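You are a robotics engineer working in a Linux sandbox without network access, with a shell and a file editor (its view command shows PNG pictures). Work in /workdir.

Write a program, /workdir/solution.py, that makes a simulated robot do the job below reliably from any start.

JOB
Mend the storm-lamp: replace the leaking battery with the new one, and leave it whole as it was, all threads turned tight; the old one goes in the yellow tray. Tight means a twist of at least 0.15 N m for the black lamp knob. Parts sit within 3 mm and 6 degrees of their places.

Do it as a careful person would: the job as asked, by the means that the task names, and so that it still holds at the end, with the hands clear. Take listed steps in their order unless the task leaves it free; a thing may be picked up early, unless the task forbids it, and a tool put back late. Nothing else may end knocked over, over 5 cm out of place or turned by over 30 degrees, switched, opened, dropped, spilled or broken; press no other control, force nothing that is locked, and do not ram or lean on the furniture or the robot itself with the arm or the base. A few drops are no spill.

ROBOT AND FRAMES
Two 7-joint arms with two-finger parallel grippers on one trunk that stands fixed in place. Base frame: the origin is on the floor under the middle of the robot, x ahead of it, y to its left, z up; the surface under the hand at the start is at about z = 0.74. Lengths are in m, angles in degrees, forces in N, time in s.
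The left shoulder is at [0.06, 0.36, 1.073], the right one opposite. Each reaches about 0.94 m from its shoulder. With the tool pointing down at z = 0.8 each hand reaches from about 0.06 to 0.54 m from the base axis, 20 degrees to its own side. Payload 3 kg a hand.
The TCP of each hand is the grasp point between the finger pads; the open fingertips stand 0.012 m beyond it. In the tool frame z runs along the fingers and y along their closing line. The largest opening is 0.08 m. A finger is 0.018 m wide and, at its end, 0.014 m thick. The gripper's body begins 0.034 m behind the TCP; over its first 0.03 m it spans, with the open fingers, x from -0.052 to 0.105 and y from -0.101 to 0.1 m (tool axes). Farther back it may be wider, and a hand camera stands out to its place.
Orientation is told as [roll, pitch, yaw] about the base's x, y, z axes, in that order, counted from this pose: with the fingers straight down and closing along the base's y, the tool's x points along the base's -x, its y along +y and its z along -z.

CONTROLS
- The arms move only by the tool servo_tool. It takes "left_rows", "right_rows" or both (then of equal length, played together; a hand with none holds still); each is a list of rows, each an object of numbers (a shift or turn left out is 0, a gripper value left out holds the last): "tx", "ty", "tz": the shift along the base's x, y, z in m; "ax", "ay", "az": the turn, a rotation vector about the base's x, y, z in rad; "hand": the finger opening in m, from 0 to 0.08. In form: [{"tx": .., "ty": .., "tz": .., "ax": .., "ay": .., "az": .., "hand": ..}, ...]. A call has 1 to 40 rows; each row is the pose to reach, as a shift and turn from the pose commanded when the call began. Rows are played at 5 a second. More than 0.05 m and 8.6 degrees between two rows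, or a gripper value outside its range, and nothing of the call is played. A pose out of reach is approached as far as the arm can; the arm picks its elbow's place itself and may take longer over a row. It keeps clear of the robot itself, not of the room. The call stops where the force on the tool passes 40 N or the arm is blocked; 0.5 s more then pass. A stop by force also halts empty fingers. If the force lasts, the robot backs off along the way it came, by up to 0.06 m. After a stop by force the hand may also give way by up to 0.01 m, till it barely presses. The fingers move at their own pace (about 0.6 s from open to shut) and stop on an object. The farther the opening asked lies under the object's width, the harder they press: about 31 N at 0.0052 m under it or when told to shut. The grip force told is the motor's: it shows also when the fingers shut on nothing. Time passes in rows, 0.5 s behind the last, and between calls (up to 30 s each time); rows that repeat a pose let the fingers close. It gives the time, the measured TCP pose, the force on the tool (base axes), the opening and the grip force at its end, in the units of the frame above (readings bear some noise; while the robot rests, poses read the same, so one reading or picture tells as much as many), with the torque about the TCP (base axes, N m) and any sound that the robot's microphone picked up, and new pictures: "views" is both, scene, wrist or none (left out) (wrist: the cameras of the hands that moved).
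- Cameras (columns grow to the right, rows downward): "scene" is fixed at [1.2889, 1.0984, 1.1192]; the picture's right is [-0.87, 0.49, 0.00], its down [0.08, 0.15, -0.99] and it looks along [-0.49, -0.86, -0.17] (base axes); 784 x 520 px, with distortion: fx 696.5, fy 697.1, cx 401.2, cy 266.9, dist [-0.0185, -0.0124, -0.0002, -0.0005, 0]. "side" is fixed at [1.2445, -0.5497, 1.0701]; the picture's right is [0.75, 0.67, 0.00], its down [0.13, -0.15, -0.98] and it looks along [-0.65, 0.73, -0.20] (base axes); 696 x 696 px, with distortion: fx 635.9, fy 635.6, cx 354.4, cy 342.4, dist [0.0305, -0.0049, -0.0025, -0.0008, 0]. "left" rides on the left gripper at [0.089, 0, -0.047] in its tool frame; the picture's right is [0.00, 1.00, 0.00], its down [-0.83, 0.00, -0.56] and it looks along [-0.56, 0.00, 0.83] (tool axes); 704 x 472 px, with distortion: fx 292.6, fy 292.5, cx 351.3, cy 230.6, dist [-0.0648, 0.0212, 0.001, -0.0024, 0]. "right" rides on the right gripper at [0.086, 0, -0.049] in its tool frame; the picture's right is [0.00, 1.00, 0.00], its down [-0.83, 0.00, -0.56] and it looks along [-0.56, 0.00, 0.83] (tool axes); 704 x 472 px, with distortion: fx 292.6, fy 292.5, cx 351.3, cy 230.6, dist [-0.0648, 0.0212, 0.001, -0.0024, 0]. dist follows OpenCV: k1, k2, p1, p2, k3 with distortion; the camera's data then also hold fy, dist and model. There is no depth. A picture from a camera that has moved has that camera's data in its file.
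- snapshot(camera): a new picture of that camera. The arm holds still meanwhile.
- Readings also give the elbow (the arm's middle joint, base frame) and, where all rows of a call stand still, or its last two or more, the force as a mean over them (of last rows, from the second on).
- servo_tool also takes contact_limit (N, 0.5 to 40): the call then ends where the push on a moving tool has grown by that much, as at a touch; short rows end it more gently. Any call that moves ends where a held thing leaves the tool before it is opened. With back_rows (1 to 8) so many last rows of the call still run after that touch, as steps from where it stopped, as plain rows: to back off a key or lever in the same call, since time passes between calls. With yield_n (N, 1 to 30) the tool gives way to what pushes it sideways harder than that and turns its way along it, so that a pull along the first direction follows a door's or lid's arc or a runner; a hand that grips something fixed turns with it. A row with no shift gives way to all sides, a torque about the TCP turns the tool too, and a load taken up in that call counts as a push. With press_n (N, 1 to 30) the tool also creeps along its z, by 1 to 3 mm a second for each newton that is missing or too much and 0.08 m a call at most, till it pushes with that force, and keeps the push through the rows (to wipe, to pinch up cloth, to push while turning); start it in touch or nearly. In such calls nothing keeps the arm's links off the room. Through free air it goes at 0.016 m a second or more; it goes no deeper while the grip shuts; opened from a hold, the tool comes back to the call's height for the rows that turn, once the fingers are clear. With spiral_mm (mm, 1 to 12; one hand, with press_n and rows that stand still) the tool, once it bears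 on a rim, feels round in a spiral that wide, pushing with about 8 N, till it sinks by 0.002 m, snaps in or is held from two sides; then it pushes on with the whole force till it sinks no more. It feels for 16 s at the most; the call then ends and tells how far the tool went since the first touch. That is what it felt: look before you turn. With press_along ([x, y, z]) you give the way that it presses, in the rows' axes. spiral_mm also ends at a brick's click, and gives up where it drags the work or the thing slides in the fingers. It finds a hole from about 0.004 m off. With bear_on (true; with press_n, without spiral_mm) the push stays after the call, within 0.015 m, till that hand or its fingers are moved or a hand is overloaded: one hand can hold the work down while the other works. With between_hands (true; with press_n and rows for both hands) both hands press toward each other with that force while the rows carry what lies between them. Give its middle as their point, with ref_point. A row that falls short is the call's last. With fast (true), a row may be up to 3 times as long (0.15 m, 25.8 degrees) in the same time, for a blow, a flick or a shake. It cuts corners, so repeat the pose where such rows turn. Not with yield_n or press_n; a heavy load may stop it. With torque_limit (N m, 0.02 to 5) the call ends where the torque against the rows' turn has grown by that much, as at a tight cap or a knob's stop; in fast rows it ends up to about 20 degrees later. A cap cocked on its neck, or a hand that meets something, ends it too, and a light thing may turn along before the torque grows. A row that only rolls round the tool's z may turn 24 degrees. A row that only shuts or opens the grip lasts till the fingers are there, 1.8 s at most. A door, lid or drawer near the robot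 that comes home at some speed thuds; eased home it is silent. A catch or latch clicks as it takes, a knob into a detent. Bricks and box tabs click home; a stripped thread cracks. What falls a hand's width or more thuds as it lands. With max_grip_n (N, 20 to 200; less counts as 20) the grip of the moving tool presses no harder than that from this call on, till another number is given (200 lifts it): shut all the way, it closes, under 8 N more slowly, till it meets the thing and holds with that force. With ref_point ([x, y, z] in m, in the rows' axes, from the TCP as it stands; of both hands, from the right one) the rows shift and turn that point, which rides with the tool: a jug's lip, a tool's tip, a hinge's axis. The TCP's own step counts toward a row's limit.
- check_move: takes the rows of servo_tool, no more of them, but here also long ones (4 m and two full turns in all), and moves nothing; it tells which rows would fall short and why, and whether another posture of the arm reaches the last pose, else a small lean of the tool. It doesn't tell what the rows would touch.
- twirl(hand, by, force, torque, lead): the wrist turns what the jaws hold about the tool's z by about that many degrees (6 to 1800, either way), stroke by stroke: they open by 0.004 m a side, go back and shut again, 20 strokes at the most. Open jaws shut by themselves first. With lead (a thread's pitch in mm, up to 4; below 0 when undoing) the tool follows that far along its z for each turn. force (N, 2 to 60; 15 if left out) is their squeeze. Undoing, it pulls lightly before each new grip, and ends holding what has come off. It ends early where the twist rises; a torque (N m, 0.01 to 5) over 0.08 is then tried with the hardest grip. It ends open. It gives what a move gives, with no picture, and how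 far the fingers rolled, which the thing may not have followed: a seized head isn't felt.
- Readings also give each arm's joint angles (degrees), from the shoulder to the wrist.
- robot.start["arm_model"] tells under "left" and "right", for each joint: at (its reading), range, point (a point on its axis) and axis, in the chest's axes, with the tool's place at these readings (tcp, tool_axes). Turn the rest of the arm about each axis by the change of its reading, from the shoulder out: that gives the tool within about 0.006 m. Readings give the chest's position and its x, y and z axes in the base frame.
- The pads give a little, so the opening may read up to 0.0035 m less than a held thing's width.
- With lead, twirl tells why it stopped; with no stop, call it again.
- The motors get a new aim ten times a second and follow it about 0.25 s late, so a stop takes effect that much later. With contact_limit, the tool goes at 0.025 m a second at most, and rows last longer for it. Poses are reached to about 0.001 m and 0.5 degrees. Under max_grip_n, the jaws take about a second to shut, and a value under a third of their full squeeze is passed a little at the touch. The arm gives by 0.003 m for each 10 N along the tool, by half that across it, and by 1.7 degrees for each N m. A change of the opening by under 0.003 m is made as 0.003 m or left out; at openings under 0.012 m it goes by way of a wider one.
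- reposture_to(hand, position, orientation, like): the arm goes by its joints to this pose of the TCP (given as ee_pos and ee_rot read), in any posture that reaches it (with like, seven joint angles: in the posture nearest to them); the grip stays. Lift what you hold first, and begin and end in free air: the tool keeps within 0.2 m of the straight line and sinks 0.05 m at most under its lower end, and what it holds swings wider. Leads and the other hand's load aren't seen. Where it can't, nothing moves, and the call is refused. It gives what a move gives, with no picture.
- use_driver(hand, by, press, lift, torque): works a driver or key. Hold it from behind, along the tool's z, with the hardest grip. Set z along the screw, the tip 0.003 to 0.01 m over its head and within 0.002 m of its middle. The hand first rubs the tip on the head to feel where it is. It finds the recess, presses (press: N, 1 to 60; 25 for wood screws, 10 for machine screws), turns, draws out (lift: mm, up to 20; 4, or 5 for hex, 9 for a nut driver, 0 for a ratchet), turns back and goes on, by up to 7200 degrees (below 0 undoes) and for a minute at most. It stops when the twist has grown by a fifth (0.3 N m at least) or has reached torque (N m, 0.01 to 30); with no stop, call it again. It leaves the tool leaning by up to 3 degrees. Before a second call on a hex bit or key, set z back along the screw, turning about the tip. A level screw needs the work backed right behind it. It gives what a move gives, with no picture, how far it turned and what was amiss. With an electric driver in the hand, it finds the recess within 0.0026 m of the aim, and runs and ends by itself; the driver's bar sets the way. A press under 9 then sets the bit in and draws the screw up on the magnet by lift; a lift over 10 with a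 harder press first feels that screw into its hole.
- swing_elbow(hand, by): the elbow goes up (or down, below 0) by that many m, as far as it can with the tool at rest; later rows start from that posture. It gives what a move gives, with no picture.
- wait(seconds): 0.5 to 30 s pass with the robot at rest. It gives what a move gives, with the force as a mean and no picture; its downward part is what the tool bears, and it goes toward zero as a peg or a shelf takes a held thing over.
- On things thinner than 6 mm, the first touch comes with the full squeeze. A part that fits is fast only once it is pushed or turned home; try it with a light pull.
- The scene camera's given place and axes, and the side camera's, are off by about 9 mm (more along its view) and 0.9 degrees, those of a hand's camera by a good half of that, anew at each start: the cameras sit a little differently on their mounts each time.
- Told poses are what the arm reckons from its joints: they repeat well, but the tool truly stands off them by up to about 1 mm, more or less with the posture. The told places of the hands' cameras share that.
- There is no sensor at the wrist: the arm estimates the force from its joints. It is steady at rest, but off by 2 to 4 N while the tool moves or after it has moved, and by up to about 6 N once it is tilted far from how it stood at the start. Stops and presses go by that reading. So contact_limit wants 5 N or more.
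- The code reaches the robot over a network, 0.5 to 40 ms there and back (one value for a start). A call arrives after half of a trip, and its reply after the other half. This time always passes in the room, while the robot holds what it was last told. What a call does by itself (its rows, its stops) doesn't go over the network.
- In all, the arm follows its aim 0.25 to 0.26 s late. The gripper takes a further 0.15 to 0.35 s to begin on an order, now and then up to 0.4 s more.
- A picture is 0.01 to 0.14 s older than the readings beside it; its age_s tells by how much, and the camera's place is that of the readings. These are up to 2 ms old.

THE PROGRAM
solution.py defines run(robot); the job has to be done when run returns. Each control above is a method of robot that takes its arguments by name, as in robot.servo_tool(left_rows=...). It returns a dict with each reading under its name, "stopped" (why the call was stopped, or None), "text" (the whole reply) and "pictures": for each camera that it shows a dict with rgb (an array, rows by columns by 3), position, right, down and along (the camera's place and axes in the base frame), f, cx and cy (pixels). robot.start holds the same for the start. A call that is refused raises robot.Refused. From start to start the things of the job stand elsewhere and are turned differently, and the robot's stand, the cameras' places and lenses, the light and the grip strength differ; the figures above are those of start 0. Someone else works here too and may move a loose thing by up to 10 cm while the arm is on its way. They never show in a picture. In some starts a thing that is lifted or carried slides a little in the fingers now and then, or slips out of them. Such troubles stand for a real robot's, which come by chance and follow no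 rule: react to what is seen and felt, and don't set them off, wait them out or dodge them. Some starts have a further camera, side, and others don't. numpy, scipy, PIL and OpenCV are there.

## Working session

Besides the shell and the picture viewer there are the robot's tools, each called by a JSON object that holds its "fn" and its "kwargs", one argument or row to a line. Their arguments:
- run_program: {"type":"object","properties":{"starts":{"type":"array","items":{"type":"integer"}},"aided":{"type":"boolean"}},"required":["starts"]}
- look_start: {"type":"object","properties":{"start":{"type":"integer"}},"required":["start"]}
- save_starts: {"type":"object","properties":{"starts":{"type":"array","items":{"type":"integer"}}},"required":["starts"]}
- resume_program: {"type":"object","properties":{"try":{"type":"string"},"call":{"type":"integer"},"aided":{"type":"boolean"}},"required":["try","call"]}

Start 0 reads:
t: 0.0
left_ee_pos: [0.458, 0.3076, 1.059]
left_ee_rot: [0.0, 0.0, -0.1]
left_force: [0.0, 0.0, -0.1]
left_wrist_torque: [-0.01, 0.0, -0.01]
left_opening: 0.0799
left_grip_force: 0.1
left_joint angles: [3.6, -24.9, 3.7, 146.1, 1.8, 58.8, 6.0]
left_elbow: [0.001, 0.358, 1.3942]
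right_ee_pos: [0.5431, -0.2203, 1.0893]
right_ee_rot: [0.0, 0.0, 0.1]
right_force: [-0.1, 0.0, 0.0]
right_wrist_torque: [0.0, -0.01, 0.0]
right_opening: 0.0799
right_grip_force: 0.2
right_joint angles: [10.6, -8.4, 5.3, 125.4, 0.8, 62.9, 15.4]
right_elbow: [0.0932, -0.3459, 1.398]
chest position: [0.0001, 0.0, 1.0729]
chest axes: [[1.0, 0.0, 0.0], [0.0, 1.0, 0.0], [0.0, 0.0, 1.0]]
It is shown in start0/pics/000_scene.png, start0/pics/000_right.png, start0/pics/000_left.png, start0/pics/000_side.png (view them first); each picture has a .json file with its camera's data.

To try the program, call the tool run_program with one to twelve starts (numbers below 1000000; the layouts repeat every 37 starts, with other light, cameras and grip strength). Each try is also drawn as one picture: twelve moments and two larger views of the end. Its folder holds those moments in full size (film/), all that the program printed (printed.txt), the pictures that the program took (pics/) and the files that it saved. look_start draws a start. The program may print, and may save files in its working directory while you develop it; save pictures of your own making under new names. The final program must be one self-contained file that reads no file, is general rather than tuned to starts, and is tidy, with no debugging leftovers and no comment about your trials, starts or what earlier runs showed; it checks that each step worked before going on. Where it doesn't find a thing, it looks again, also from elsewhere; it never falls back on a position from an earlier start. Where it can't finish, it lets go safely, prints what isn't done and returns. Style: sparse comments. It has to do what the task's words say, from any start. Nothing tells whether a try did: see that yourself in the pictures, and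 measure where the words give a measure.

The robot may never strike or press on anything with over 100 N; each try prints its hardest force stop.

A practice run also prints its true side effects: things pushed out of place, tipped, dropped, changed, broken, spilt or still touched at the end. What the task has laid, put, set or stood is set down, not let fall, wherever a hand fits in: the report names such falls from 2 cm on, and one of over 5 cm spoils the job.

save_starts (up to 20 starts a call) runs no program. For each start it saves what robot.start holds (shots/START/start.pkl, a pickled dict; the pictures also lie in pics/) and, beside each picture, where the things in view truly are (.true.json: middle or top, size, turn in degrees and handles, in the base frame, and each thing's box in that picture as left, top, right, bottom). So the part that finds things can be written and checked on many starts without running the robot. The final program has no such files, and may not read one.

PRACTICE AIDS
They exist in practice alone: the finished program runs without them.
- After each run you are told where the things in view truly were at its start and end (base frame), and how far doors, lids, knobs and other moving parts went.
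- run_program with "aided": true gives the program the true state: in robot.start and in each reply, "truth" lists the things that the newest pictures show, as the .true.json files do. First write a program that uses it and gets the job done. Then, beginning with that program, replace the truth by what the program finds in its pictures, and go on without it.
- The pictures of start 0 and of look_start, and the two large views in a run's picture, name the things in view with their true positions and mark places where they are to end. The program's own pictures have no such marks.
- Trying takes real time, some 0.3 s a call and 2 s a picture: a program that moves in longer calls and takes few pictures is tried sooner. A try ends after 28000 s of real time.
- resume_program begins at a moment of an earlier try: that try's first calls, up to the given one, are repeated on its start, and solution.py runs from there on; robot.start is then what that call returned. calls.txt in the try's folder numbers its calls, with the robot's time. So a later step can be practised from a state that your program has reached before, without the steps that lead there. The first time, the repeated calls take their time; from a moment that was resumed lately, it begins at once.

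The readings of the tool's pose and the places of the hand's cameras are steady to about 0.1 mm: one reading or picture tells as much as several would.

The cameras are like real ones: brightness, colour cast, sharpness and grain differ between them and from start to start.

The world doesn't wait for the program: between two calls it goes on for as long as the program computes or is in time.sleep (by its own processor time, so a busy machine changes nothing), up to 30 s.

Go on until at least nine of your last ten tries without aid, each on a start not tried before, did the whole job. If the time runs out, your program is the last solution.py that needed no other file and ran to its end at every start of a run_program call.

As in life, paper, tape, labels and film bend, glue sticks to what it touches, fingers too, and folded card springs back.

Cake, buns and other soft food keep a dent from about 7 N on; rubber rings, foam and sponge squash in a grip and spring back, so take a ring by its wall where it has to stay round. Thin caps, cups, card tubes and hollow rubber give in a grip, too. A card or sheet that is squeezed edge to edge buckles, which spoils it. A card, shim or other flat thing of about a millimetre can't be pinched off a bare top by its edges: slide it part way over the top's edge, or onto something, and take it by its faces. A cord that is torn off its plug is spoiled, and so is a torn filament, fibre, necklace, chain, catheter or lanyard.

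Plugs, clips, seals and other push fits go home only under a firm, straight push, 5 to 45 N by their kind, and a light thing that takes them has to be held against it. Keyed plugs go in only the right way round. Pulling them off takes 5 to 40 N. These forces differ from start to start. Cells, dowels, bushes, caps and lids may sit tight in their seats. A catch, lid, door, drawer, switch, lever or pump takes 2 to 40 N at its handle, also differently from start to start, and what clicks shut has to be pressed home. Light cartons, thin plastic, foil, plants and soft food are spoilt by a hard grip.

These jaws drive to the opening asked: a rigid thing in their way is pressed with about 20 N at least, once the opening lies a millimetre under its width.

```bash
cd /workdir; ls -laR . | head -50; cat start0/pics/*.json; nproc; free -g; python3 -c "import cv2, scipy, numpy; print(cv2.__version__, scipy.__version__, numpy.__version__)"; pip list 2>/dev/null
```

```text
.:
total 16
drwxr-xr-x  4 agent agent 4096 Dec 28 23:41 .
drwxr-xr-x 22 root  root  4096 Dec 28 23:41 ..
drwxr-xr-x  2 agent agent 4096 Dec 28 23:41 pics
drwxr-xr-x  3 agent agent 4096 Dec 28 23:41 start0

./pics:
total 8
drwxr-xr-x 2 agent agent 4096 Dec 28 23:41 .
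drwxr-xr-x 4 agent agent 4096 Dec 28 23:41 ..

./start0:
total 12
drwxr-xr-x 3 agent agent 4096 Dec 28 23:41 .
drwxr-xr-x 4 agent agent 4096 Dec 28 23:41 ..
drwxr-xr-x 2 agent agent 4096 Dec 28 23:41 pics

./start0/pics:
total 1984
drwxr-xr-x 2 agent agent   4096 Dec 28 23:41 .
drwxr-xr-x 3 agent agent   4096 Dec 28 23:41 ..
-rw-r--r-- 1 agent agent    270 Jan  1  1970 000_left.json
-rw-r--r-- 1 agent agent 403784 Jan  1  1970 000_left.png
-rw-r--r-- 1 agent agent    270 Jan  1  1970 000_right.json
-rw-r--r-- 1 agent agent 473828 Jan  1  1970 000_right.png
-rw-r--r-- 1 agent agent    277 Jan  1  1970 000_scene.json
-rw-r--r-- 1 agent agent 529471 Jan  1  1970 000_scene.png
-rw-r--r-- 1 agent agent    278 Jan  1  1970 000_side.json
-rw-r--r-- 1 agent agent 593820 Jan  1  1970 000_side.png
{"position": [0.3692, 0.3075, 1.1057], "right": [0.0014, 1.0, 0.0015], "down": [0.8265, -0.002, 0.563], "along": [0.563, 0.0005, -0.8265], "f": 292.6, "cx": 351.3, "cy": 230.6, "fy": 292.5, "dist": [-0.0648, 0.0212, 0.001, -0.0024, 0], "model": "radial", "age_s": 0.071}{"position": [0.458, -0.2203, 1.1367], "right": [-0.0005, 1.0, 0.0006], "down": [0.8267, 0.0, 0.5626], "along": [0.5626, 0.0007, -0.8267], "f": 292.6, "cx": 351.3, "cy": 230.6, "fy": 292.5, "dist": [-0.0648, 0.0212, 0.001, -0.0024, 0], "model": "radial", "age_s": 0.082}{"position": [1.2889, 1.0984, 1.1192], "right": [-0.8697, 0.4935, 0.0], "down": [0.0828, 0.146, -0.9858], "along": [-0.4865, -0.8574, -0.1679], "f": 696.5, "cx": 401.2, "cy": 266.9, "fy": 697.1, "dist": [-0.0185, -0.0124, -0.0002, -0.0005, 0], "model": "radial", "age_s": 0.09}{"position": [1.2445, -0.5497, 1.0701], "right": [0.7455, 0.6666, 0.0], "down": [0.1324, -0.1481, -0.9801], "along": [-0.6533, 0.7306, -0.1987], "f": 635.9, "cx": 354.4, "cy": 342.4, "fy":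 635.6, "dist": [0.0305, -0.0049, -0.0025, -0.0008, 0], "model": "radial", "age_s": 0.098}2
               total        used        free      shared  buff/cache   available
Mem:               3           0           3           0           0           3
Swap:              0           0           0
4.12.0 1.16.1 2.3.5
```

View /workdir/start0/pics/000_scene.png

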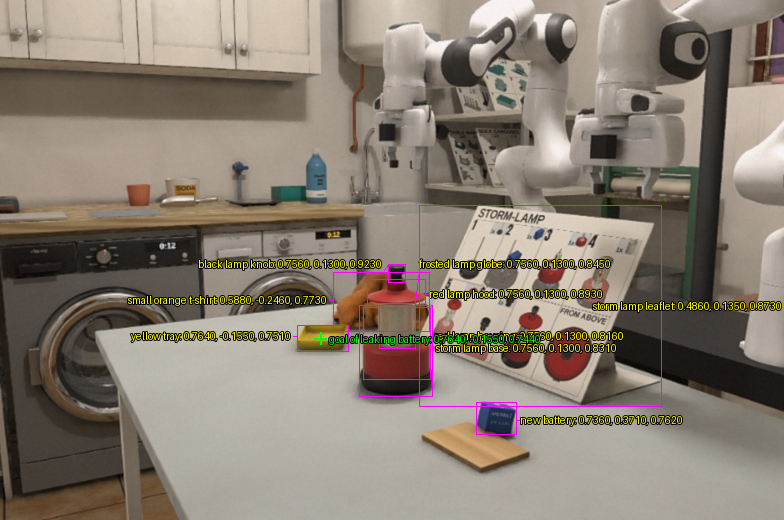

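View /workdir/start0/pics/000_right.png

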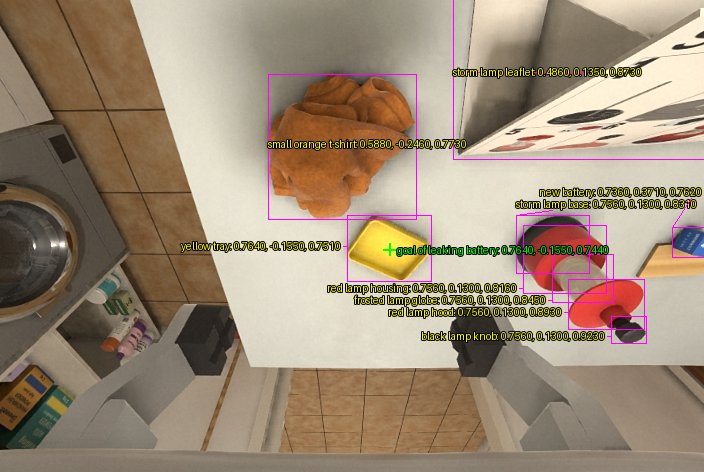

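View /workdir/start0/pics/000_left.png

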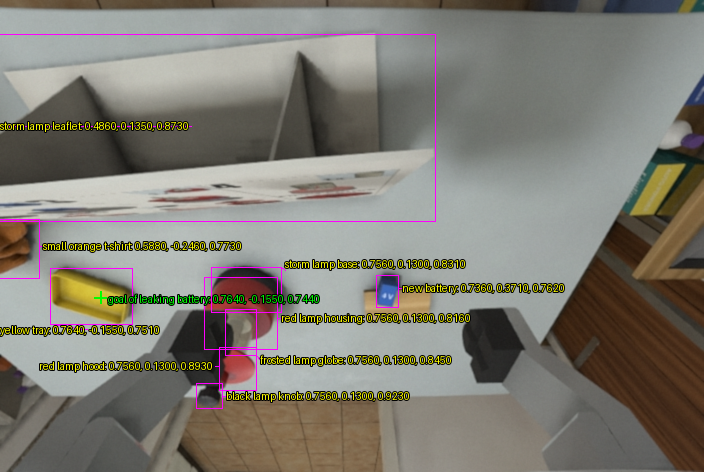

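View /workdir/start0/pics/000_side.png

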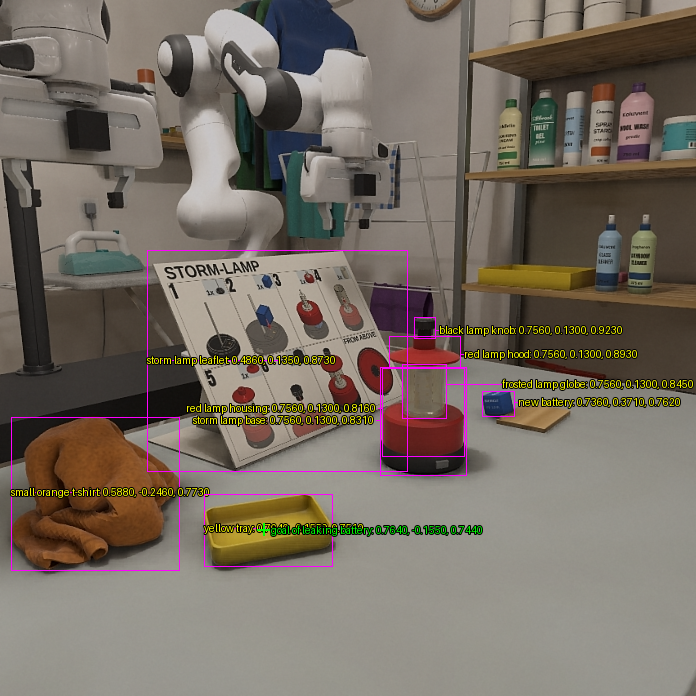

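{"fn": "save_starts", "kwargs": {
  "starts": [0,1,2,3,4,5,6,7,8,9,10,11,12,13,14,15,16,17,18,19]
}}

```text
shots/0: start.pkl, pics/000_scene.true.json, pics/000_right.true.json, pics/000_left.true.json, pics/000_side.true.json
shots/1: start.pkl, pics/000_scene.true.json, pics/000_right.true.json, pics/000_left.true.json, pics/000_side.true.json
shots/2: start.pkl, pics/000_scene.true.json, pics/000_right.true.json, pics/000_left.true.json, pics/000_side.true.json
shots/3: start.pkl, pics/000_scene.true.json, pics/000_right.true.json, pics/000_left.true.json, pics/000_side.true.json
shots/4: start.pkl, pics/000_scene.true.json, pics/000_right.true.json, pics/000_left.true.json, pics/000_side.true.json
shots/5: start.pkl, pics/000_scene.true.json, pics/000_right.true.json, pics/000_left.true.json, pics/000_side.true.json
shots/6: start.pkl, pics/000_scene.true.json, pics/000_right.true.json, pics/000_left.true.json, pics/000_side.true.json
shots/7: start.pkl, pics/000_scene.true.json, pics/000_right.true.json, pics/000_left.true.json, pics/000_side.true.json
shots/8: start.pkl, pics/000_scene.true.json, pics/000_right.true.json, pics/000_left.true.json, pics/000_side.true.json
shots/9: start.pkl, pics/000_scene.true.json, pics/000_right.true.json, pics/000_left.true.json, pics/000_side.true.json
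shots/10: start.pkl, pics/000_scene.true.json, pics/000_right.true.json, pics/000_left.true.json, pics/000_side.true.json
shots/11: start.pkl, pics/000_scene.true.json, pics/000_right.true.json, pics/000_left.true.json, pics/000_side.true.json
shots/12: start.pkl, pics/000_scene.true.json, pics/000_right.true.json, pics/000_left.true.json, pics/000_side.true.json
shots/13: start.pkl, pics/000_scene.true.json, pics/000_right.true.json, pics/000_left.true.json, pics/000_side.true.json
shots/14: start.pkl, pics/000_scene.true.json, pics/000_right.true.json, pics/000_left.true.json, pics/000_side.true.json
shots/15: start.pkl, pics/000_scene.true.json, pics/000_right.true.json, pics/000_left.true.json, pics/000_side.true.json
shots/16: start.pkl, pics/000_scene.true.json, pics/000_right.true.json, pics/000_left.true.json, pics/000_side.true.json
shots/17: start.pkl, pics/000_scene.true.json, pics/000_right.true.json, pics/000_left.true.json, pics/000_side.true.json
shots/18: start.pkl, pics/000_scene.true.json, pics/000_right.true.json, pics/000_left.true.json, pics/000_side.true.json
shots/19: start.pkl, pics/000_scene.true.json, pics/000_right.true.json, pics/000_left.true.json, pics/000_side.true.json
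```

```bash
cd /workdir; ls -R shots/0; for f in shots/0/pics/*.true.json; do echo $f; cat $f; echo; done; python3 -c "
import pickle
s=pickle.load(open('shots/0/start.pkl','rb'))
for k,v in s.items():
    if k=='pictures':
        for c,p in v.items(): print(c,{a:(b if a!='rgb' else b.shape) for a,b in p.items()})
    else: print(k,':',v)
"
```

```text
shots/0:
pics
start.pkl

shots/0/pics:
000_left.json
000_left.png
000_left.true.json
000_right.json
000_right.png
000_right.true.json
000_scene.json
000_scene.png
000_scene.true.json
000_side.json
000_side.png
000_side.true.json
shots/0/pics/000_left.true.json
{"time_s": 0.0, "things": [{"name": "storm lamp base", "centre": [0.756, 0.13, 0.831], "size": [0.118, 0.118, 0.182], "yaw": 61.0, "tilt": 0, "foot_top_z": [0.74, 0.922], "box": [211, 267, 281, 312]}, {"name": "new battery", "centre": [0.736, 0.371, 0.762], "size": [0.026, 0.04, 0.034], "yaw": 80.0, "tilt": 14, "foot_top_z": [0.74, 0.784], "box": [376, 275, 398, 307]}, {"name": "red lamp housing", "centre": [0.756, 0.13, 0.816], "size": [0.11, 0.11, 0.1], "yaw": 61.0, "tilt": 0, "foot_top_z": [0.766, 0.866], "box": [204, 277, 277, 349]}, {"name": "frosted lamp globe", "centre": [0.756, 0.13, 0.845], "size": [0.058, 0.058, 0.075], "yaw": 61.0, "tilt": 0, "foot_top_z": [0.808, 0.883], "box": [225, 309, 256, 355]}, {"name": "red lamp hood", "centre": [0.756, 0.13, 0.893], "size": [0.094, 0.094, 0.035], "yaw": 61.0, "tilt": 0, "foot_top_z": [0.876, 0.911], "box": [219, 347, 256, 390]}, {"name": "black lamp knob", "centre": [0.756, 0.13, 0.923], "size": [0.028, 0.028, 0.025], "yaw": 61.0, "tilt": 0, "foot_top_z": [0.911, 0.936], "box": [196, 383, 222, 408]}, {"name": "scrap", "top": [0.764, -0.155, 0.744], "size": [0.114, 0.084], "yaw": 61.0}, {"name": "storm lamp leaflet",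 "centre": [0.486, 0.135, 0.873], "size": [0.42, 0.193, 0.265], "yaw": 95.0, "tilt": 0, "foot_top_z": [0.74, 1.005], "box": [-19, 34, 435, 221]}, {"name": "small orange t-shirt", "centre": [0.588, -0.246, 0.773], "corners": [[0.554, -0.133, 0.746], [0.496, -0.235, 0.762], [0.626, -0.337, 0.747], [0.685, -0.234, 0.752]], "top_z": 0.852, "own_corners": [[0.653, -0.24, 0.741], [0.605, -0.244, 0.741], [0.555, -0.146, 0.741], [0.642, -0.319, 0.741]], "lies_open": 0.19, "neck": [0.508, -0.233, 0.742], "box": [-16, 219, 39, 278]}, {"name": "yellow tray", "centre": [0.764, -0.155, 0.751], "size": [0.12, 0.09, 0.022], "yaw": 61.0, "tilt": 0, "foot_top_z": [0.74, 0.762], "box": [50, 268, 132, 324]}]}
shots/0/pics/000_right.true.json
{"time_s": 0.0, "things": [{"name": "storm lamp base", "centre": [0.756, 0.13, 0.831], "size": [0.118, 0.118, 0.182], "yaw": 61.0, "tilt": 0, "foot_top_z": [0.74, 0.922], "box": [516, 215, 589, 273]}, {"name": "new battery", "centre": [0.736, 0.371, 0.762], "size": [0.026, 0.04, 0.034], "yaw": 80.0, "tilt": 14, "foot_top_z": [0.74, 0.784], "box": [672, 227, 711, 257]}, {"name": "red lamp housing", "centre": [0.756, 0.13, 0.816], "size": [0.11, 0.11, 0.1], "yaw": 61.0, "tilt": 0, "foot_top_z": [0.766, 0.866], "box": [523, 225, 606, 293]}, {"name": "frosted lamp globe", "centre": [0.756, 0.13, 0.845], "size": [0.058, 0.058, 0.075], "yaw": 61.0, "tilt": 0, "foot_top_z": [0.808, 0.883], "box": [552, 254, 613, 302]}, {"name": "red lamp hood", "centre": [0.756, 0.13, 0.893], "size": [0.094, 0.094, 0.035], "yaw": 61.0, "tilt": 0, "foot_top_z": [0.876, 0.911], "box": [568, 279, 644, 329]}, {"name": "black lamp knob", "centre": [0.756, 0.13, 0.923], "size": [0.028, 0.028, 0.025], "yaw": 61.0, "tilt": 0, "foot_top_z": [0.911, 0.936], "box": [611, 316, 646, 343]},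 {"name": "scrap", "top": [0.764, -0.155, 0.744], "size": [0.114, 0.084], "yaw": 61.0}, {"name": "storm lamp leaflet", "centre": [0.486, 0.135, 0.873], "size": [0.42, 0.193, 0.265], "yaw": 95.0, "tilt": 0, "foot_top_z": [0.74, 1.005], "box": [453, -16, 717, 159]}, {"name": "small orange t-shirt", "centre": [0.588, -0.246, 0.773], "corners": [[0.554, -0.133, 0.746], [0.496, -0.235, 0.762], [0.626, -0.337, 0.747], [0.685, -0.234, 0.752]], "top_z": 0.852, "own_corners": [[0.653, -0.24, 0.741], [0.605, -0.244, 0.741], [0.555, -0.146, 0.741], [0.642, -0.319, 0.741]], "lies_open": 0.19, "neck": [0.508, -0.233, 0.742], "box": [268, 74, 416, 219]}, {"name": "yellow tray", "centre": [0.764, -0.155, 0.751], "size": [0.12, 0.09, 0.022], "yaw": 61.0, "tilt": 0, "foot_top_z": [0.74, 0.762], "box": [347, 215, 431, 281]}]}
shots/0/pics/000_scene.true.json
{"time_s": 0.0, "things": [{"name": "storm lamp base", "centre": [0.756, 0.13, 0.831], "size": [0.118, 0.118, 0.182], "yaw": 61.0, "tilt": 0, "foot_top_z": [0.74, 0.922], "box": [359, 305, 432, 396]}, {"name": "new battery", "centre": [0.736, 0.371, 0.762], "size": [0.026, 0.04, 0.034], "yaw": 80.0, "tilt": 14, "foot_top_z": [0.74, 0.784], "box": [476, 402, 516, 434]}, {"name": "red lamp housing", "centre": [0.756, 0.13, 0.816], "size": [0.11, 0.11, 0.1], "yaw": 61.0, "tilt": 0, "foot_top_z": [0.766, 0.866], "box": [363, 307, 430, 379]}, {"name": "frosted lamp globe", "centre": [0.756, 0.13, 0.845], "size": [0.058, 0.058, 0.075], "yaw": 61.0, "tilt": 0, "foot_top_z": [0.808, 0.883], "box": [379, 303, 415, 348]}, {"name": "red lamp hood", "centre": [0.756, 0.13, 0.893], "size": [0.094, 0.094, 0.035], "yaw": 61.0, "tilt": 0, "foot_top_z": [0.876, 0.911], "box": [367, 279, 425, 305]}, {"name": "black lamp knob", "centre": [0.756, 0.13, 0.923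], "size": [0.028, 0.028, 0.025], "yaw": 61.0, "tilt": 0, "foot_top_z": [0.911, 0.936], "box": [388, 264, 405, 282]}, {"name": "scrap", "top": [0.764, -0.155, 0.744], "size": [0.114, 0.084], "yaw": 61.0}, {"name": "storm lamp leaflet", "centre": [0.486, 0.135, 0.873], "size": [0.42, 0.193, 0.265], "yaw": 95.0, "tilt": 0, "foot_top_z": [0.74, 1.005], "box": [419, 205, 661, 406]}, {"name": "small orange t-shirt", "centre": [0.588, -0.246, 0.773], "corners": [[0.554, -0.133, 0.746], [0.496, -0.235, 0.762], [0.626, -0.337, 0.747], [0.685, -0.234, 0.752]], "top_z": 0.852, "own_corners": [[0.653, -0.24, 0.741], [0.605, -0.244, 0.741], [0.555, -0.146, 0.741], [0.642, -0.319, 0.741]], "lies_open": 0.19, "neck": [0.508, -0.233, 0.742], "box": [333, 272, 429, 331]}, {"name": "yellow tray", "centre": [0.764, -0.155, 0.751], "size": [0.12, 0.09, 0.022], "yaw": 61.0, "tilt": 0, "foot_top_z": [0.74, 0.762], "box": [297, 325, 348, 351]}]}
shots/0/pics/000_side.true.json
{"time_s": 0.0, "things": [{"name": "storm lamp base", "centre": [0.756, 0.13, 0.831], "size": [0.118, 0.118, 0.182], "yaw": 61.0, "tilt": 0, "foot_top_z": [0.74, 0.922], "box": [380, 367, 466, 475]}, {"name": "new battery", "centre": [0.736, 0.371, 0.762], "size": [0.026, 0.04, 0.034], "yaw": 80.0, "tilt": 14, "foot_top_z": [0.74, 0.784], "box": [482, 391, 514, 416]}, {"name": "red lamp housing", "centre": [0.756, 0.13, 0.816], "size": [0.11, 0.11, 0.1], "yaw": 61.0, "tilt": 0, "foot_top_z": [0.766, 0.866], "box": [382, 368, 464, 456]}, {"name": "frosted lamp globe", "centre": [0.756, 0.13, 0.845], "size": [0.058, 0.058, 0.075], "yaw": 61.0, "tilt": 0, "foot_top_z": [0.808, 0.883], "box": [402, 364, 446, 418]}, {"name": "red lamp hood", "centre": [0.756, 0.13, 0.893], "size": [0.094, 0.094, 0.035], "yaw": 61.0, "tilt":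 0, "foot_top_z": [0.876, 0.911], "box": [389, 336, 460, 367]}, {"name": "black lamp knob", "centre": [0.756, 0.13, 0.923], "size": [0.028, 0.028, 0.025], "yaw": 61.0, "tilt": 0, "foot_top_z": [0.911, 0.936], "box": [414, 317, 435, 338]}, {"name": "scrap", "top": [0.764, -0.155, 0.744], "size": [0.114, 0.084], "yaw": 61.0}, {"name": "storm lamp leaflet", "centre": [0.486, 0.135, 0.873], "size": [0.42, 0.193, 0.265], "yaw": 95.0, "tilt": 0, "foot_top_z": [0.74, 1.005], "box": [147, 250, 407, 471]}, {"name": "small orange t-shirt", "centre": [0.588, -0.246, 0.773], "corners": [[0.554, -0.133, 0.746], [0.496, -0.235, 0.762], [0.626, -0.337, 0.747], [0.685, -0.234, 0.752]], "top_z": 0.852, "own_corners": [[0.653, -0.24, 0.741], [0.605, -0.244, 0.741], [0.555, -0.146, 0.741], [0.642, -0.319, 0.741]], "lies_open": 0.19, "neck": [0.508, -0.233, 0.742], "box": [11, 417, 179, 570]}, {"name": "yellow tray", "centre": [0.764, -0.155, 0.751], "size": [0.12, 0.09, 0.022], "yaw": 61.0, "tilt": 0, "foot_top_z": [0.74, 0.762], "box": [204, 494, 332, 566]}]}
stopped : None
text : t: 0.0
left_ee_pos: [0.458, 0.3076, 1.059]
left_ee_rot: [0.0, 0.0, -0.1]
left_force: [0.0, 0.0, -0.1]
left_wrist_torque: [-0.01, 0.0, -0.01]
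left_opening: 0.0799
left_grip_force: 0.1
left_joint angles: [3.6, -24.9, 3.7, 146.1, 1.8, 58.8, 6.0]
left_elbow: [0.001, 0.358, 1.3942]
right_ee_pos: [0.5431, -0.2203, 1.0893]
right_ee_rot: [0.0, 0.0, 0.1]
right_force: [-0.1, 0.0, 0.0]
right_wrist_torque: [0.0, -0.01, 0.0]
right_opening: 0.0799
right_grip_force: 0.2
right_joint angles: [10.6, -8.4, 5.3, 125.4, 0.8, 62.9, 15.4]
right_elbow: [0.0932, -0.3459, 1.398]
chest position: [0.0001, 0.0, 1.0729]
chest axes: [[1.0, 0.0, 0.0], [0.0, 1.0, 0.0], [0.0, 0.0, 1.0]]
t : 0.0
left_ee_pos : [0.458, 0.3076, 1.059]
left_ee_rot : [0.0, 0.0, -0.1]
left_force : [0.0, 0.0, -0.1]
left_wrist_torque : [-0.01, 0.0, -0.01]
left_opening : 0.0799
left_grip_force : 0.1
left_joint angles : [3.6, -24.9, 3.7, 146.1, 1.8, 58.8, 6.0]
left_elbow : [0.001, 0.358, 1.3942]
right_ee_pos : [0.5431, -0.2203, 1.0893]
right_ee_rot : [0.0, 0.0, 0.1]
right_force : [-0.1, 0.0, 0.0]
right_wrist_torque : [0.0, -0.01, 0.0]
right_opening : 0.0799
right_grip_force : 0.2
right_joint angles : [10.6, -8.4, 5.3, 125.4, 0.8, 62.9, 15.4]
right_elbow : [0.0932, -0.3459, 1.398]
chest position : [0.0001, 0.0, 1.0729]
chest axes : [[1.0, 0.0, 0.0], [0.0, 1.0, 0.0], [0.0, 0.0, 1.0]]
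scene {'position': array([1.2889, 1.0984, 1.1192]), 'right': array([-0.8697,  0.4935,  0.    ]), 'down': array([ 0.0828,  0.146 , -0.9858]), 'along': array([-0.4865, -0.8574, -0.1679]), 'f': 696.5, 'cx': 401.2, 'cy': 266.9, 'fy': 697.1, 'dist': array([-0.0185, -0.0124, -0.0002, -0.0005,  0.    ]), 'model': 'radial', 'age_s': 0.09, 'rgb': (520, 784, 3)}
right {'position': array([ 0.458 , -0.2203,  1.1367]), 'right': array([-5.e-04,  1.e+00,  6.e-04]), 'down': array([0.8267, 0.    , 0.5626]), 'along': array([ 5.626e-01,  7.000e-04, -8.267e-01]), 'f': 292.6, 'cx': 351.3, 'cy': 230.6, 'fy': 292.5, 'dist': array([-0.0648,  0.0212,  0.001 , -0.0024,  0.    ]), 'model': 'radial', 'age_s': 0.082, 'rgb': (472, 704, 3)}
left {'position': array([0.3692, 0.3075, 1.1057]), 'right': array([0.0014, 1.    , 0.0015]), 'down': array([ 0.8265, -0.002 ,  0.563 ]), 'along': array([ 5.630e-01,  5.000e-04, -8.265e-01]), 'f': 292.6, 'cx': 351.3, 'cy': 230.6, 'fy': 292.5, 'dist': array([-0.0648,  0.0212,  0.001 , -0.0024,  0.    ]), 'model': 'radial', 'age_s': 0.071, 'rgb': (472, 704, 3)}
side {'position': array([ 1.2445, -0.5497,  1.0701]), 'right': array([0.7455, 0.6666, 0.    ]), 'down': array([ 0.1324, -0.1481, -0.9801]), 'along': array([-0.6533,  0.7306, -0.1987]), 'f': 635.9, 'cx': 354.4, 'cy': 342.4, 'fy': 635.6, 'dist': array([ 0.0305, -0.0049, -0.0025, -0.0008,  0.    ]), 'model': 'radial', 'age_s': 0.098, 'rgb': (696, 696, 3)}
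arm_model : {'left': {'at': [3.59, -24.89, 3.7, 146.05, 1.79, 58.78, 5.96], 'range': [[-164.0, 164.0], [-99.0, 99.0], [-164.0, 164.0], [6.0, 174.0], [-164.0, 164.0], [-33.0, 179.0], [-209.0, 119.0]], 'point': [[0.06, 0.36, 0.0], [0.06, 0.36, 0.0], [-0.0728, 0.3683, 0.2866], [0.0014, 0.3583, 0.3213], [0.3703, 0.3169, 0.1929], [0.3703, 0.3169, 0.1929], [0.4579, 0.3077, 0.086]], 'axis': [[0.0, 0.0, -1.0], [0.0626, 0.998, 0.0], [0.4201, -0.0263, -0.9071], [0.1209, 0.9923, 0.0272], [-0.8507, 0.0895, 0.518], [0.1049, 0.9945, 0.0005], [-0.0006, -0.0004, 1.0]], 'slides': [False, False, False, False, False, False, False], 'tcp': [0.458, 0.3078, -0.014], 'tool_axes': [[-1.0, 0.0011, -0.0006], [0.0011, 1.0, 0.0004], [0.0006, 0.0004, -1.0]]}, 'right': {'at': [10.63, -8.43, 5.29, 125.44, 0.83, 62.94, 15.44], 'range': [[-164.0, 164.0], [-99.0, 99.0], [-164.0, 164.0], [6.0, 174.0], [-164.0, 164.0], [-33.0, 179.0], [-209.0, 119.0]], 'point': [[0.06, -0.36, 0.0], [0.06, -0.36, 0.0], [0.0145, -0.3685, 0.3126], [0.0929, -0.3461, 0.3246], [0.4584, -0.2436, 0.2235], [0.4584, -0.2436, 0.2235], [0.5432, -0.2202, 0.1165]], 'axis': [[0.0, 0.0, 1.0], [-0.1845, 0.9828, 0.0], [-0.1441, -0.027, 0.9892], [-0.2734, 0.9618, -0.0135], [0.8584, 0.2376, -0.4547], [-0.2671, 0.9637, -0.0006], [0.0003, -0.0005, -1.0]], 'slides': [False, False, False, False, False, False, False], 'tcp': [0.5432, -0.2202, 0.0165], 'tool_axes': [[-1.0, -0.0009, -0.0003], [-0.0009, 1.0, -0.0005], [0.0003, -0.0005, -1.0]]}}
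```

{"fn": "save_starts", "kwargs": {
  "starts": [20,21,22,23,24,25,26,27,28,29,30,31,32,33,34,35,36,37,38,39]
}}

```text
shots/20: start.pkl, pics/000_scene.true.json, pics/000_right.true.json, pics/000_left.true.json, pics/000_side.true.json
shots/21: start.pkl, pics/000_scene.true.json, pics/000_right.true.json, pics/000_left.true.json, pics/000_side.true.json
shots/22: start.pkl, pics/000_scene.true.json, pics/000_right.true.json, pics/000_left.true.json, pics/000_side.true.json
shots/23: start.pkl, pics/000_scene.true.json, pics/000_right.true.json, pics/000_left.true.json, pics/000_side.true.json
shots/24: start.pkl, pics/000_scene.true.json, pics/000_right.true.json, pics/000_left.true.json, pics/000_side.true.json
shots/25: start.pkl, pics/000_scene.true.json, pics/000_right.true.json, pics/000_left.true.json, pics/000_side.true.json
shots/26: start.pkl, pics/000_scene.true.json, pics/000_right.true.json, pics/000_left.true.json, pics/000_side.true.json
shots/27: start.pkl, pics/000_scene.true.json, pics/000_right.true.json, pics/000_left.true.json, pics/000_side.true.json
shots/28: start.pkl, pics/000_scene.true.json, pics/000_right.true.json, pics/000_left.true.json, pics/000_side.true.json
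shots/29: start.pkl, pics/000_scene.true.json, pics/000_right.true.json, pics/000_left.true.json, pics/000_side.true.json
shots/30: start.pkl, pics/000_scene.true.json, pics/000_right.true.json, pics/000_left.true.json, pics/000_side.true.json
shots/31: start.pkl, pics/000_scene.true.json, pics/000_right.true.json, pics/000_left.true.json, pics/000_side.true.json
shots/32: start.pkl, pics/000_scene.true.json, pics/000_right.true.json, pics/000_left.true.json, pics/000_side.true.json
shots/33: start.pkl, pics/000_scene.true.json, pics/000_right.true.json, pics/000_left.true.json, pics/000_side.true.json
shots/34: start.pkl, pics/000_scene.true.json, pics/000_right.true.json, pics/000_left.true.json, pics/000_side.true.json
shots/35: start.pkl, pics/000_scene.true.json, pics/000_right.true.json, pics/000_left.true.json, pics/000_side.true.json
shots/36: start.pkl, pics/000_scene.true.json, pics/000_right.true.json, pics/000_left.true.json, pics/000_side.true.json
shots/37: start.pkl, pics/000_scene.true.json, pics/000_right.true.json, pics/000_left.true.json, pics/000_side.true.json
shots/38: start.pkl, pics/000_scene.true.json, pics/000_right.true.json, pics/000_left.true.json, pics/000_side.true.json
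shots/39: start.pkl, pics/000_scene.true.json, pics/000_right.true.json, pics/000_left.true.json, pics/000_side.true.json
```

```bash
cd /workdir; mkdir -p dev; cat > dev/summ.py <<'E'
import pickle,json,glob,sys,os
for s in range(40):
    if not os.path.exists(f'shots/{s}'): continue
    st=pickle.load(open(f'shots/{s}/start.pkl','rb'))
    th={}
    for f in glob.glob(f'shots/{s}/pics/*.true.json'):
        for t in json.load(open(f))['things']: th[t['name']]=t
    print('==',s,list(st['pictures']),'L',st['left_ee_pos'],st['left_ee_rot'],'R',st['right_ee_pos'],st['right_ee_rot'],st['chest position'])
    for n,t in th.items():
        print('   ',n,t.get('centre',t.get('top')),t.get('size'),t.get('yaw'),t.get('tilt'),t.get('foot_top_z'))
E
python3 dev/summ.py | head -130
```

```text
== 0 ['scene', 'right', 'left', 'side'] L [0.458, 0.3076, 1.059] [0.0, 0.0, -0.1] R [0.5431, -0.2203, 1.0893] [0.0, 0.0, 0.1] [0.0001, 0.0, 1.0729]
    storm lamp base [0.756, 0.13, 0.831] [0.118, 0.118, 0.182] 61.0 0 [0.74, 0.922]
    new battery [0.736, 0.371, 0.762] [0.026, 0.04, 0.034] 80.0 14 [0.74, 0.784]
    red lamp housing [0.756, 0.13, 0.816] [0.11, 0.11, 0.1] 61.0 0 [0.766, 0.866]
    frosted lamp globe [0.756, 0.13, 0.845] [0.058, 0.058, 0.075] 61.0 0 [0.808, 0.883]
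    red lamp hood [0.756, 0.13, 0.893] [0.094, 0.094, 0.035] 61.0 0 [0.876, 0.911]
    black lamp knob [0.756, 0.13, 0.923] [0.028, 0.028, 0.025] 61.0 0 [0.911, 0.936]
    scrap [0.764, -0.155, 0.744] [0.114, 0.084] 61.0 None None
    storm lamp leaflet [0.486, 0.135, 0.873] [0.42, 0.193, 0.265] 95.0 0 [0.74, 1.005]
    small orange t-shirt [0.588, -0.246, 0.773] None None None None
    yellow tray [0.764, -0.155, 0.751] [0.12, 0.09, 0.022] 61.0 0 [0.74, 0.762]
== 1 ['scene', 'right', 'left', 'side'] L [0.5278, 0.3343, 1.1441] [0.0, 0.0, 0.0] R [0.6422, -0.2404, 1.1592] [0.0, 0.0, 0.0] [-0.0001, 0.0, 1.073]
    storm lamp base [0.765, 0.169, 0.831] [0.118, 0.118, 0.182] 157.0 0 [0.74, 0.922]
    new battery [0.724, 0.32, 0.757] [0.026, 0.04, 0.034] 49.0 0 [0.74, 0.774]
    red lamp housing [0.765, 0.169, 0.816] [0.11, 0.11, 0.1] 157.0 0 [0.766, 0.866]
    frosted lamp globe [0.765, 0.169, 0.845] [0.058, 0.058, 0.075] 157.0 0 [0.808, 0.883]
    red lamp hood [0.765, 0.169, 0.893] [0.094, 0.094, 0.035] 157.0 0 [0.876, 0.911]
    black lamp knob [0.765, 0.169, 0.923] [0.028, 0.028, 0.025] 157.0 0 [0.911, 0.936]
    scrap [0.765, -0.222, 0.744] [0.114, 0.084] 80.0 None None
    small orange t-shirt [0.588, -0.296, 0.773] None None None None
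    storm lamp leaflet [0.546, 0.057, 0.873] [0.42, 0.193, 0.265] 85.0 0 [0.74, 1.005]
    yellow tray [0.765, -0.222, 0.751] [0.12, 0.09, 0.022] 80.0 0 [0.74, 0.762]
== 2 ['scene', 'right', 'left', 'side'] L [0.4739, 0.2798, 1.0562] [-0.1, -0.2, -0.1] R [0.6232, -0.1487, 1.0787] [0.0, 0.0, 0.0] [-0.0002, -0.0001, 1.073]
    storm lamp base [0.833, 0.165, 0.831] [0.118, 0.118, 0.182] 108.0 0 [0.74, 0.922]
    new battery [0.761, 0.295, 0.757] [0.026, 0.04, 0.034] -1.0 0 [0.74, 0.774]
    red lamp housing [0.833, 0.165, 0.816] [0.11, 0.11, 0.1] 108.0 0 [0.766, 0.866]
    frosted lamp globe [0.833, 0.165, 0.845] [0.058, 0.058, 0.075] 108.0 0 [0.808, 0.883]
    red lamp hood [0.833, 0.165, 0.893] [0.094, 0.094, 0.035] 108.0 0 [0.876, 0.911]
    black lamp knob [0.833, 0.165, 0.923] [0.028, 0.028, 0.025] 108.0 0 [0.911, 0.936]
    scrap [0.83, -0.161, 0.744] [0.114, 0.084] 107.0 None None
    storm lamp leaflet [0.572, 0.126, 0.873] [0.42, 0.193, 0.265] 89.0 0 [0.74, 1.005]
    small orange t-shirt [0.588, -0.246, 0.773] None None None None
    yellow tray [0.83, -0.161, 0.751] [0.12, 0.09, 0.022] 107.0 0 [0.74, 0.762]
== 3 ['scene', 'right', 'left', 'side'] L [0.5412, 0.3329, 1.1088] [0.0, 0.0, 0.1] R [0.5284, -0.203, 1.1206] [0.0, 0.0, 0.1] [0.0, 0.0001, 1.0731]
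    storm lamp base [0.776, 0.103, 0.831] [0.118, 0.118, 0.182] 100.0 0 [0.74, 0.922]
    new battery [0.721, 0.542, 0.762] [0.026, 0.04, 0.034] 28.0 18 [0.74, 0.784]
    red lamp housing [0.776, 0.103, 0.816] [0.11, 0.11, 0.1] 100.0 0 [0.766, 0.866]
    frosted lamp globe [0.776, 0.103, 0.845] [0.058, 0.058, 0.075] 100.0 0 [0.808, 0.883]
    red lamp hood [0.776, 0.103, 0.893] [0.094, 0.094, 0.035] 100.0 0 [0.876, 0.911]
    black lamp knob [0.776, 0.103, 0.923] [0.028, 0.028, 0.025] 100.0 0 [0.911, 0.936]
    scrap [0.838, -0.077, 0.744] [0.114, 0.084] 104.0 None None
    storm lamp leaflet [0.561, 0.201, 0.873] [0.42, 0.193, 0.265] 88.0 0 [0.74, 1.005]
    small orange t-shirt [0.588, -0.146, 0.773] None None None None
== 4 ['scene', 'right', 'left', 'side'] L [0.431, 0.2983, 1.0947] [0.1, -0.1, -0.1] R [0.5097, -0.0681, 1.1524] [0.0, 0.0, 0.0] [-0.0001, -0.0001, 1.073]
    storm lamp base [0.689, 0.227, 0.831] [0.118, 0.118, 0.182] 95.0 0 [0.74, 0.922]
    new battery [0.737, 0.442, 0.762] [0.026, 0.04, 0.034] 113.0 16 [0.739, 0.785]
    red lamp housing [0.689, 0.227, 0.816] [0.11, 0.11, 0.1] 95.0 0 [0.766, 0.866]
    frosted lamp globe [0.689, 0.227, 0.845] [0.058, 0.058, 0.075] 95.0 0 [0.808, 0.883]
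    red lamp hood [0.689, 0.227, 0.893] [0.094, 0.094, 0.035] 95.0 0 [0.876, 0.911]
    black lamp knob [0.689, 0.227, 0.923] [0.028, 0.028, 0.025] 95.0 0 [0.911, 0.936]
    scrap [0.768, -0.141, 0.744] [0.114, 0.084] 110.0 None None
    storm lamp leaflet [0.5, 0.189, 0.873] [0.42, 0.193, 0.265] 88.0 0 [0.74, 1.005]
    small orange t-shirt [0.588, -0.246, 0.773] None None None None
== 5 ['scene', 'right', 'left', 'side'] L [0.4642, 0.3091, 1.0767] [0.0, 0.0, 0.0] R [0.4093, -0.0356, 1.1116] [0.0, 0.0, 0.0] [-0.0001, -0.0001, 1.073]
    storm lamp base [0.816, 0.254, 0.831] [0.118, 0.118, 0.182] 101.0 0 [0.74, 0.922]
    new battery [0.845, 0.403, 0.762] [0.026, 0.04, 0.034] -138.0 14 [0.74, 0.784]
    red lamp housing [0.816, 0.254, 0.816] [0.11, 0.11, 0.1] 101.0 0 [0.766, 0.866]
    frosted lamp globe [0.816, 0.254, 0.845] [0.058, 0.058, 0.075] 101.0 0 [0.808, 0.883]
    red lamp hood [0.816, 0.254, 0.893] [0.094, 0.094, 0.035] 101.0 0 [0.876, 0.911]
    black lamp knob [0.816, 0.254, 0.923] [0.028, 0.028, 0.025] 101.0 0 [0.911, 0.936]
    scrap [0.829, -0.077, 0.744] [0.114, 0.084] 98.0 None None
    storm lamp leaflet [0.615, 0.325, 0.873] [0.42, 0.193, 0.265] 87.0 0 [0.74, 1.005]
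    small orange t-shirt [0.638, -0.146, 0.773] None None None None
== 6 ['scene', 'right', 'left', 'side'] L [0.4503, 0.2997, 1.0945] [0.0, 0.0, 0.0] R [0.6033, -0.1222, 1.076] [0.1, 0.0, 0.0] [0.0001, -0.0001, 1.0731]
    storm lamp base [0.759, 0.147, 0.831] [0.118, 0.118, 0.182] 111.0 0 [0.74, 0.922]
    new battery [0.861, 0.323, 0.757] [0.026, 0.04, 0.034] 74.0 0 [0.74, 0.774]
    red lamp housing [0.759, 0.147, 0.816] [0.11, 0.11, 0.1] 111.0 0 [0.766, 0.866]
    frosted lamp globe [0.759, 0.147, 0.845] [0.058, 0.058, 0.075] 111.0 0 [0.808, 0.883]
    red lamp hood [0.759, 0.147, 0.893] [0.094, 0.094, 0.035] 111.0 0 [0.876, 0.911]
    black lamp knob [0.759, 0.147, 0.923] [0.028, 0.028, 0.025] 111.0 0 [0.911, 0.936]
    scrap [0.812, -0.148, 0.744] [0.114, 0.084] 103.0 None None
    small orange t-shirt [0.588, -0.246, 0.773] None None None None
    storm lamp leaflet [0.552, 0.157, 0.873] [0.42, 0.193, 0.265] 85.0 0 [0.74, 1.005]
    yellow tray [0.812, -0.148, 0.751] [0.12, 0.09, 0.022] 103.0 0 [0.74, 0.762]
== 7 ['scene', 'right', 'left', 'side'] L [0.478, 0.0818, 1.1576] [0.0, 0.0, 0.0] R [0.5658, -0.3147, 1.0794] [0.0, 0.0, 0.0] [0.0001, 0.0001, 1.073]
    storm lamp base [0.691, -0.134, 0.831] [0.118, 0.118, 0.182] -57.0 0 [0.74, 0.922]
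    new battery [0.818, -0.343, 0.757] [0.026, 0.04, 0.034] 2.0 0 [0.74, 0.774]
    red lamp housing [0.691, -0.134, 0.816] [0.11, 0.11, 0.1] -57.0 0 [0.766, 0.866]
    frosted lamp globe [0.691, -0.134, 0.845] [0.058, 0.058, 0.075] -57.0 0 [0.808, 0.883]
    red lamp hood [0.691, -0.134, 0.893] [0.094, 0.094, 0.035] -57.0 0 [0.876, 0.911]
    black lamp knob [0.691, -0.134, 0.923] [0.028, 0.028, 0.025] -57.0 0 [0.911, 0.936]
    scrap [0.759, 0.115, 0.744] [0.114, 0.084] -100.0 None None
    battery board [0.761, -0.499, 0.744] [0.12, 0.08, 0.008] -51.0 0 [0.74, 0.748]
== 8 ['scene', 'right', 'left', 'side'] L [0.518, 0.4087, 1.1385] [0.0, 0.0, 0.0] R [0.6618, -0.034, 1.1039] [0.0, 0.0, 0.0] [0.0001, -0.0001, 1.0732]
    storm lamp base [0.742, 0.302, 0.831] [0.118, 0.118, 0.182] 99.0 0 [0.74, 0.922]
    new battery [0.87, 0.417, 0.757] [0.026, 0.04, 0.034] 135.0 0 [0.74, 0.774]
    red lamp housing [0.742, 0.302, 0.816] [0.11, 0.11, 0.1] 99.0 0 [0.766, 0.866]
    frosted lamp globe [0.742, 0.302, 0.845] [0.058, 0.058, 0.075] 99.0 0 [0.808, 0.883]
    red lamp hood [0.742, 0.302, 0.893] [0.094, 0.094, 0.035] 99.0 0 [0.876, 0.911]
    black lamp knob [0.742, 0.302, 0.923] [0.028, 0.028, 0.025] 99.0 0 [0.911, 0.936]
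    scrap [0.79, -0.058, 0.744] [0.114, 0.084] 112.0 None None
    small orange t-shirt [0.588, -0.146, 0.773] None None None None
    storm lamp leaflet [0.514, 0.201, 0.873] [0.42, 0.193, 0.265] 98.0 0 [0.74, 1.005]
    yellow tray [0.79, -0.058, 0.751] [0.12, 0.09, 0.022] 112.0 0 [0.74, 0.762]
== 9 ['scene', 'right', 'left', 'side'] L [0.5015, 0.2801, 1.1569] [0.0, 0.0, 0.0] R [0.6109, -0.19, 1.1292] [0.0, 0.0, 0.0] [-0.0, 0.0, 1.073]
    storm lamp base [0.719, 0.131, 0.831] [0.118, 0.118, 0.182] 90.0 0 [0.74, 0.922]
    new battery [0.832, 0.47, 0.761] [0.026, 0.04, 0.034] 171.0 15 [0.74, 0.783]
    red lamp housing [0.719, 0.131, 0.816] [0.11, 0.11, 0.1] 90.0 0 [0.766, 0.866]
    frosted lamp globe [0.719, 0.131, 0.845] [0.058, 0.058, 0.075] 90.0 0 [0.808, 0.883]
    red lamp hood [0.719, 0.131, 0.893] [0.094, 0.094, 0.035] 90.0 0 [0.876, 0.911]
    black lamp knob [0.719, 0.131, 0.923] [0.028, 0.028, 0.025] 90.0 0 [0.911, 0.936]
    scrap [0.782, -0.101, 0.744] [0.114, 0.084] 107.0 None None
    storm lamp leaflet [0.488, 0.294, 0.873] [0.42, 0.193, 0.265] 94.0 0 [0.74, 1.005]
    small orange t-shirt [0.588, -0.146, 0.773] None None None None
    yellow tray [0.782, -0.101, 0.751] [0.12, 0.09, 0.022] 107.0 0 [0.74, 0.762]
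== 10 ['scene', 'right', 'left', 'side'] L [0.5767, 0.1727, 1.0529] [0.0, 0.0, -0.1] R [0.5019, -0.3078, 1.053] [0.0, 0.0, -0.1] [-0.0, 0.0001, 1.0732]
    storm lamp base [0.757, -0.124, 0.831] [0.118, 0.118, 0.182] -65.0 0 [0.74, 0.922]
    new battery [0.81, -0.359, 0.761] [0.026, 0.04, 0.034] 25.0 12 [0.74, 0.783]
    red lamp housing [0.757, -0.124, 0.816] [0.11, 0.11, 0.1] -65.0 0 [0.766, 0.866]
    frosted lamp globe [0.757, -0.124, 0.845] [0.058, 0.058, 0.075] -65.0 0 [0.808, 0.883]
    red lamp hood [0.757, -0.124, 0.893] [0.094, 0.094, 0.035] -65.0 0 [0.876, 0.911]
    black lamp knob [0.757, -0.124, 0.923] [0.028, 0.028, 0.025] -65.0 0 [0.911, 0.936]
    scrap [0.76, 0.178, 0.744] [0.114, 0.084] -124.0 None None
    yellow tray [0.76, 0.178, 0.751] [0.12, 0.09, 0.022] -124.0 0 [0.74, 0.762]
    battery board [0.781, -0.433, 0.744] [0.12, 0.08, 0.008] -107.0 0 [0.74, 0.748]
== 11 ['scene', 'right', 'left', 'side'] L [0.5003, 0.3063, 1.0755] [0.0, 0.0, 0.0] R [0.5179, -0.0769, 1.1474] [0.0, 0.0, 0.0] [-0.0001, -0.0002, 1.0731]
    storm lamp base [0.82, 0.202, 0.831] [0.118, 0.118, 0.182] 46.0 0 [0.74, 0.922]
    new battery [0.833, 0.407, 0.757] [0.026, 0.04, 0.034] -159.0 0 [0.74, 0.774]
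    red lamp housing [0.82, 0.202, 0.816] [0.11, 0.11, 0.1] 46.0 0 [0.766, 0.866]
    frosted lamp globe [0.82, 0.202, 0.845] [0.058, 0.058, 0.075] 46.0 0 [0.808, 0.883]
    red lamp hood [0.82, 0.202, 0.893] [0.094, 0.094, 0.035] 46.0 0 [0.876, 0.911]
    black lamp knob [0.82, 0.202, 0.923] [0.028, 0.028, 0.025] 46.0 0 [0.911, 0.936]
    scrap [0.823, -0.082, 0.744] [0.114, 0.084] 105.0 None None
    storm lamp leaflet [0.583, 0.205, 0.873] [0.42, 0.193, 0.265] 78.0 0 [0.74, 1.005]
    small orange t-shirt [0.588, -0.146, 0.773] None None None None
== 12 ['scene', 'right', 'left', 'side'] L [0.6124, 0.3062, 1.1347] [0.0, 0.0, 0.0] R [0.6276, -0.1308, 1.0662] [0.0, 0.0, -0.1] [-0.0001, -0.0, 1.073]
    storm lamp base [0.817, 0.128, 0.831] [0.118, 0.118, 0.182] 52.0 0 [0.74, 0.922]
    new battery [0.874, 0.292, 0.757] [0.026, 0.04, 0.034] 132.0 0 [0.74, 0.774]
    red lamp housing [0.817, 0.128, 0.816] [0.11, 0.11, 0.1] 52.0 0 [0.766, 0.866]
    frosted lamp globe [0.817, 0.128, 0.845] [0.058, 0.058, 0.075] 52.0 0 [0.808, 0.883]Traceback (most recent call last):
  File "/workdir/dev/summ.py", line 10, in <module>
    print('   ',n,t.get('centre',t.get('top')),t.get('size'),t.get('yaw'),t.get('tilt'),t.get('foot_top_z'))
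    ~~~~~^^^^^^^^^^^^^^^^^^^^^^^^^^^^^^^^^^^^^^^^^^^^^^^^^^^^^^^^^^^^^^^^^^^^^^^^^^^^^^^^^^^^^^^^^^^^^^^^^^^
BrokenPipeError: [Errno 32] Broken pipe
```

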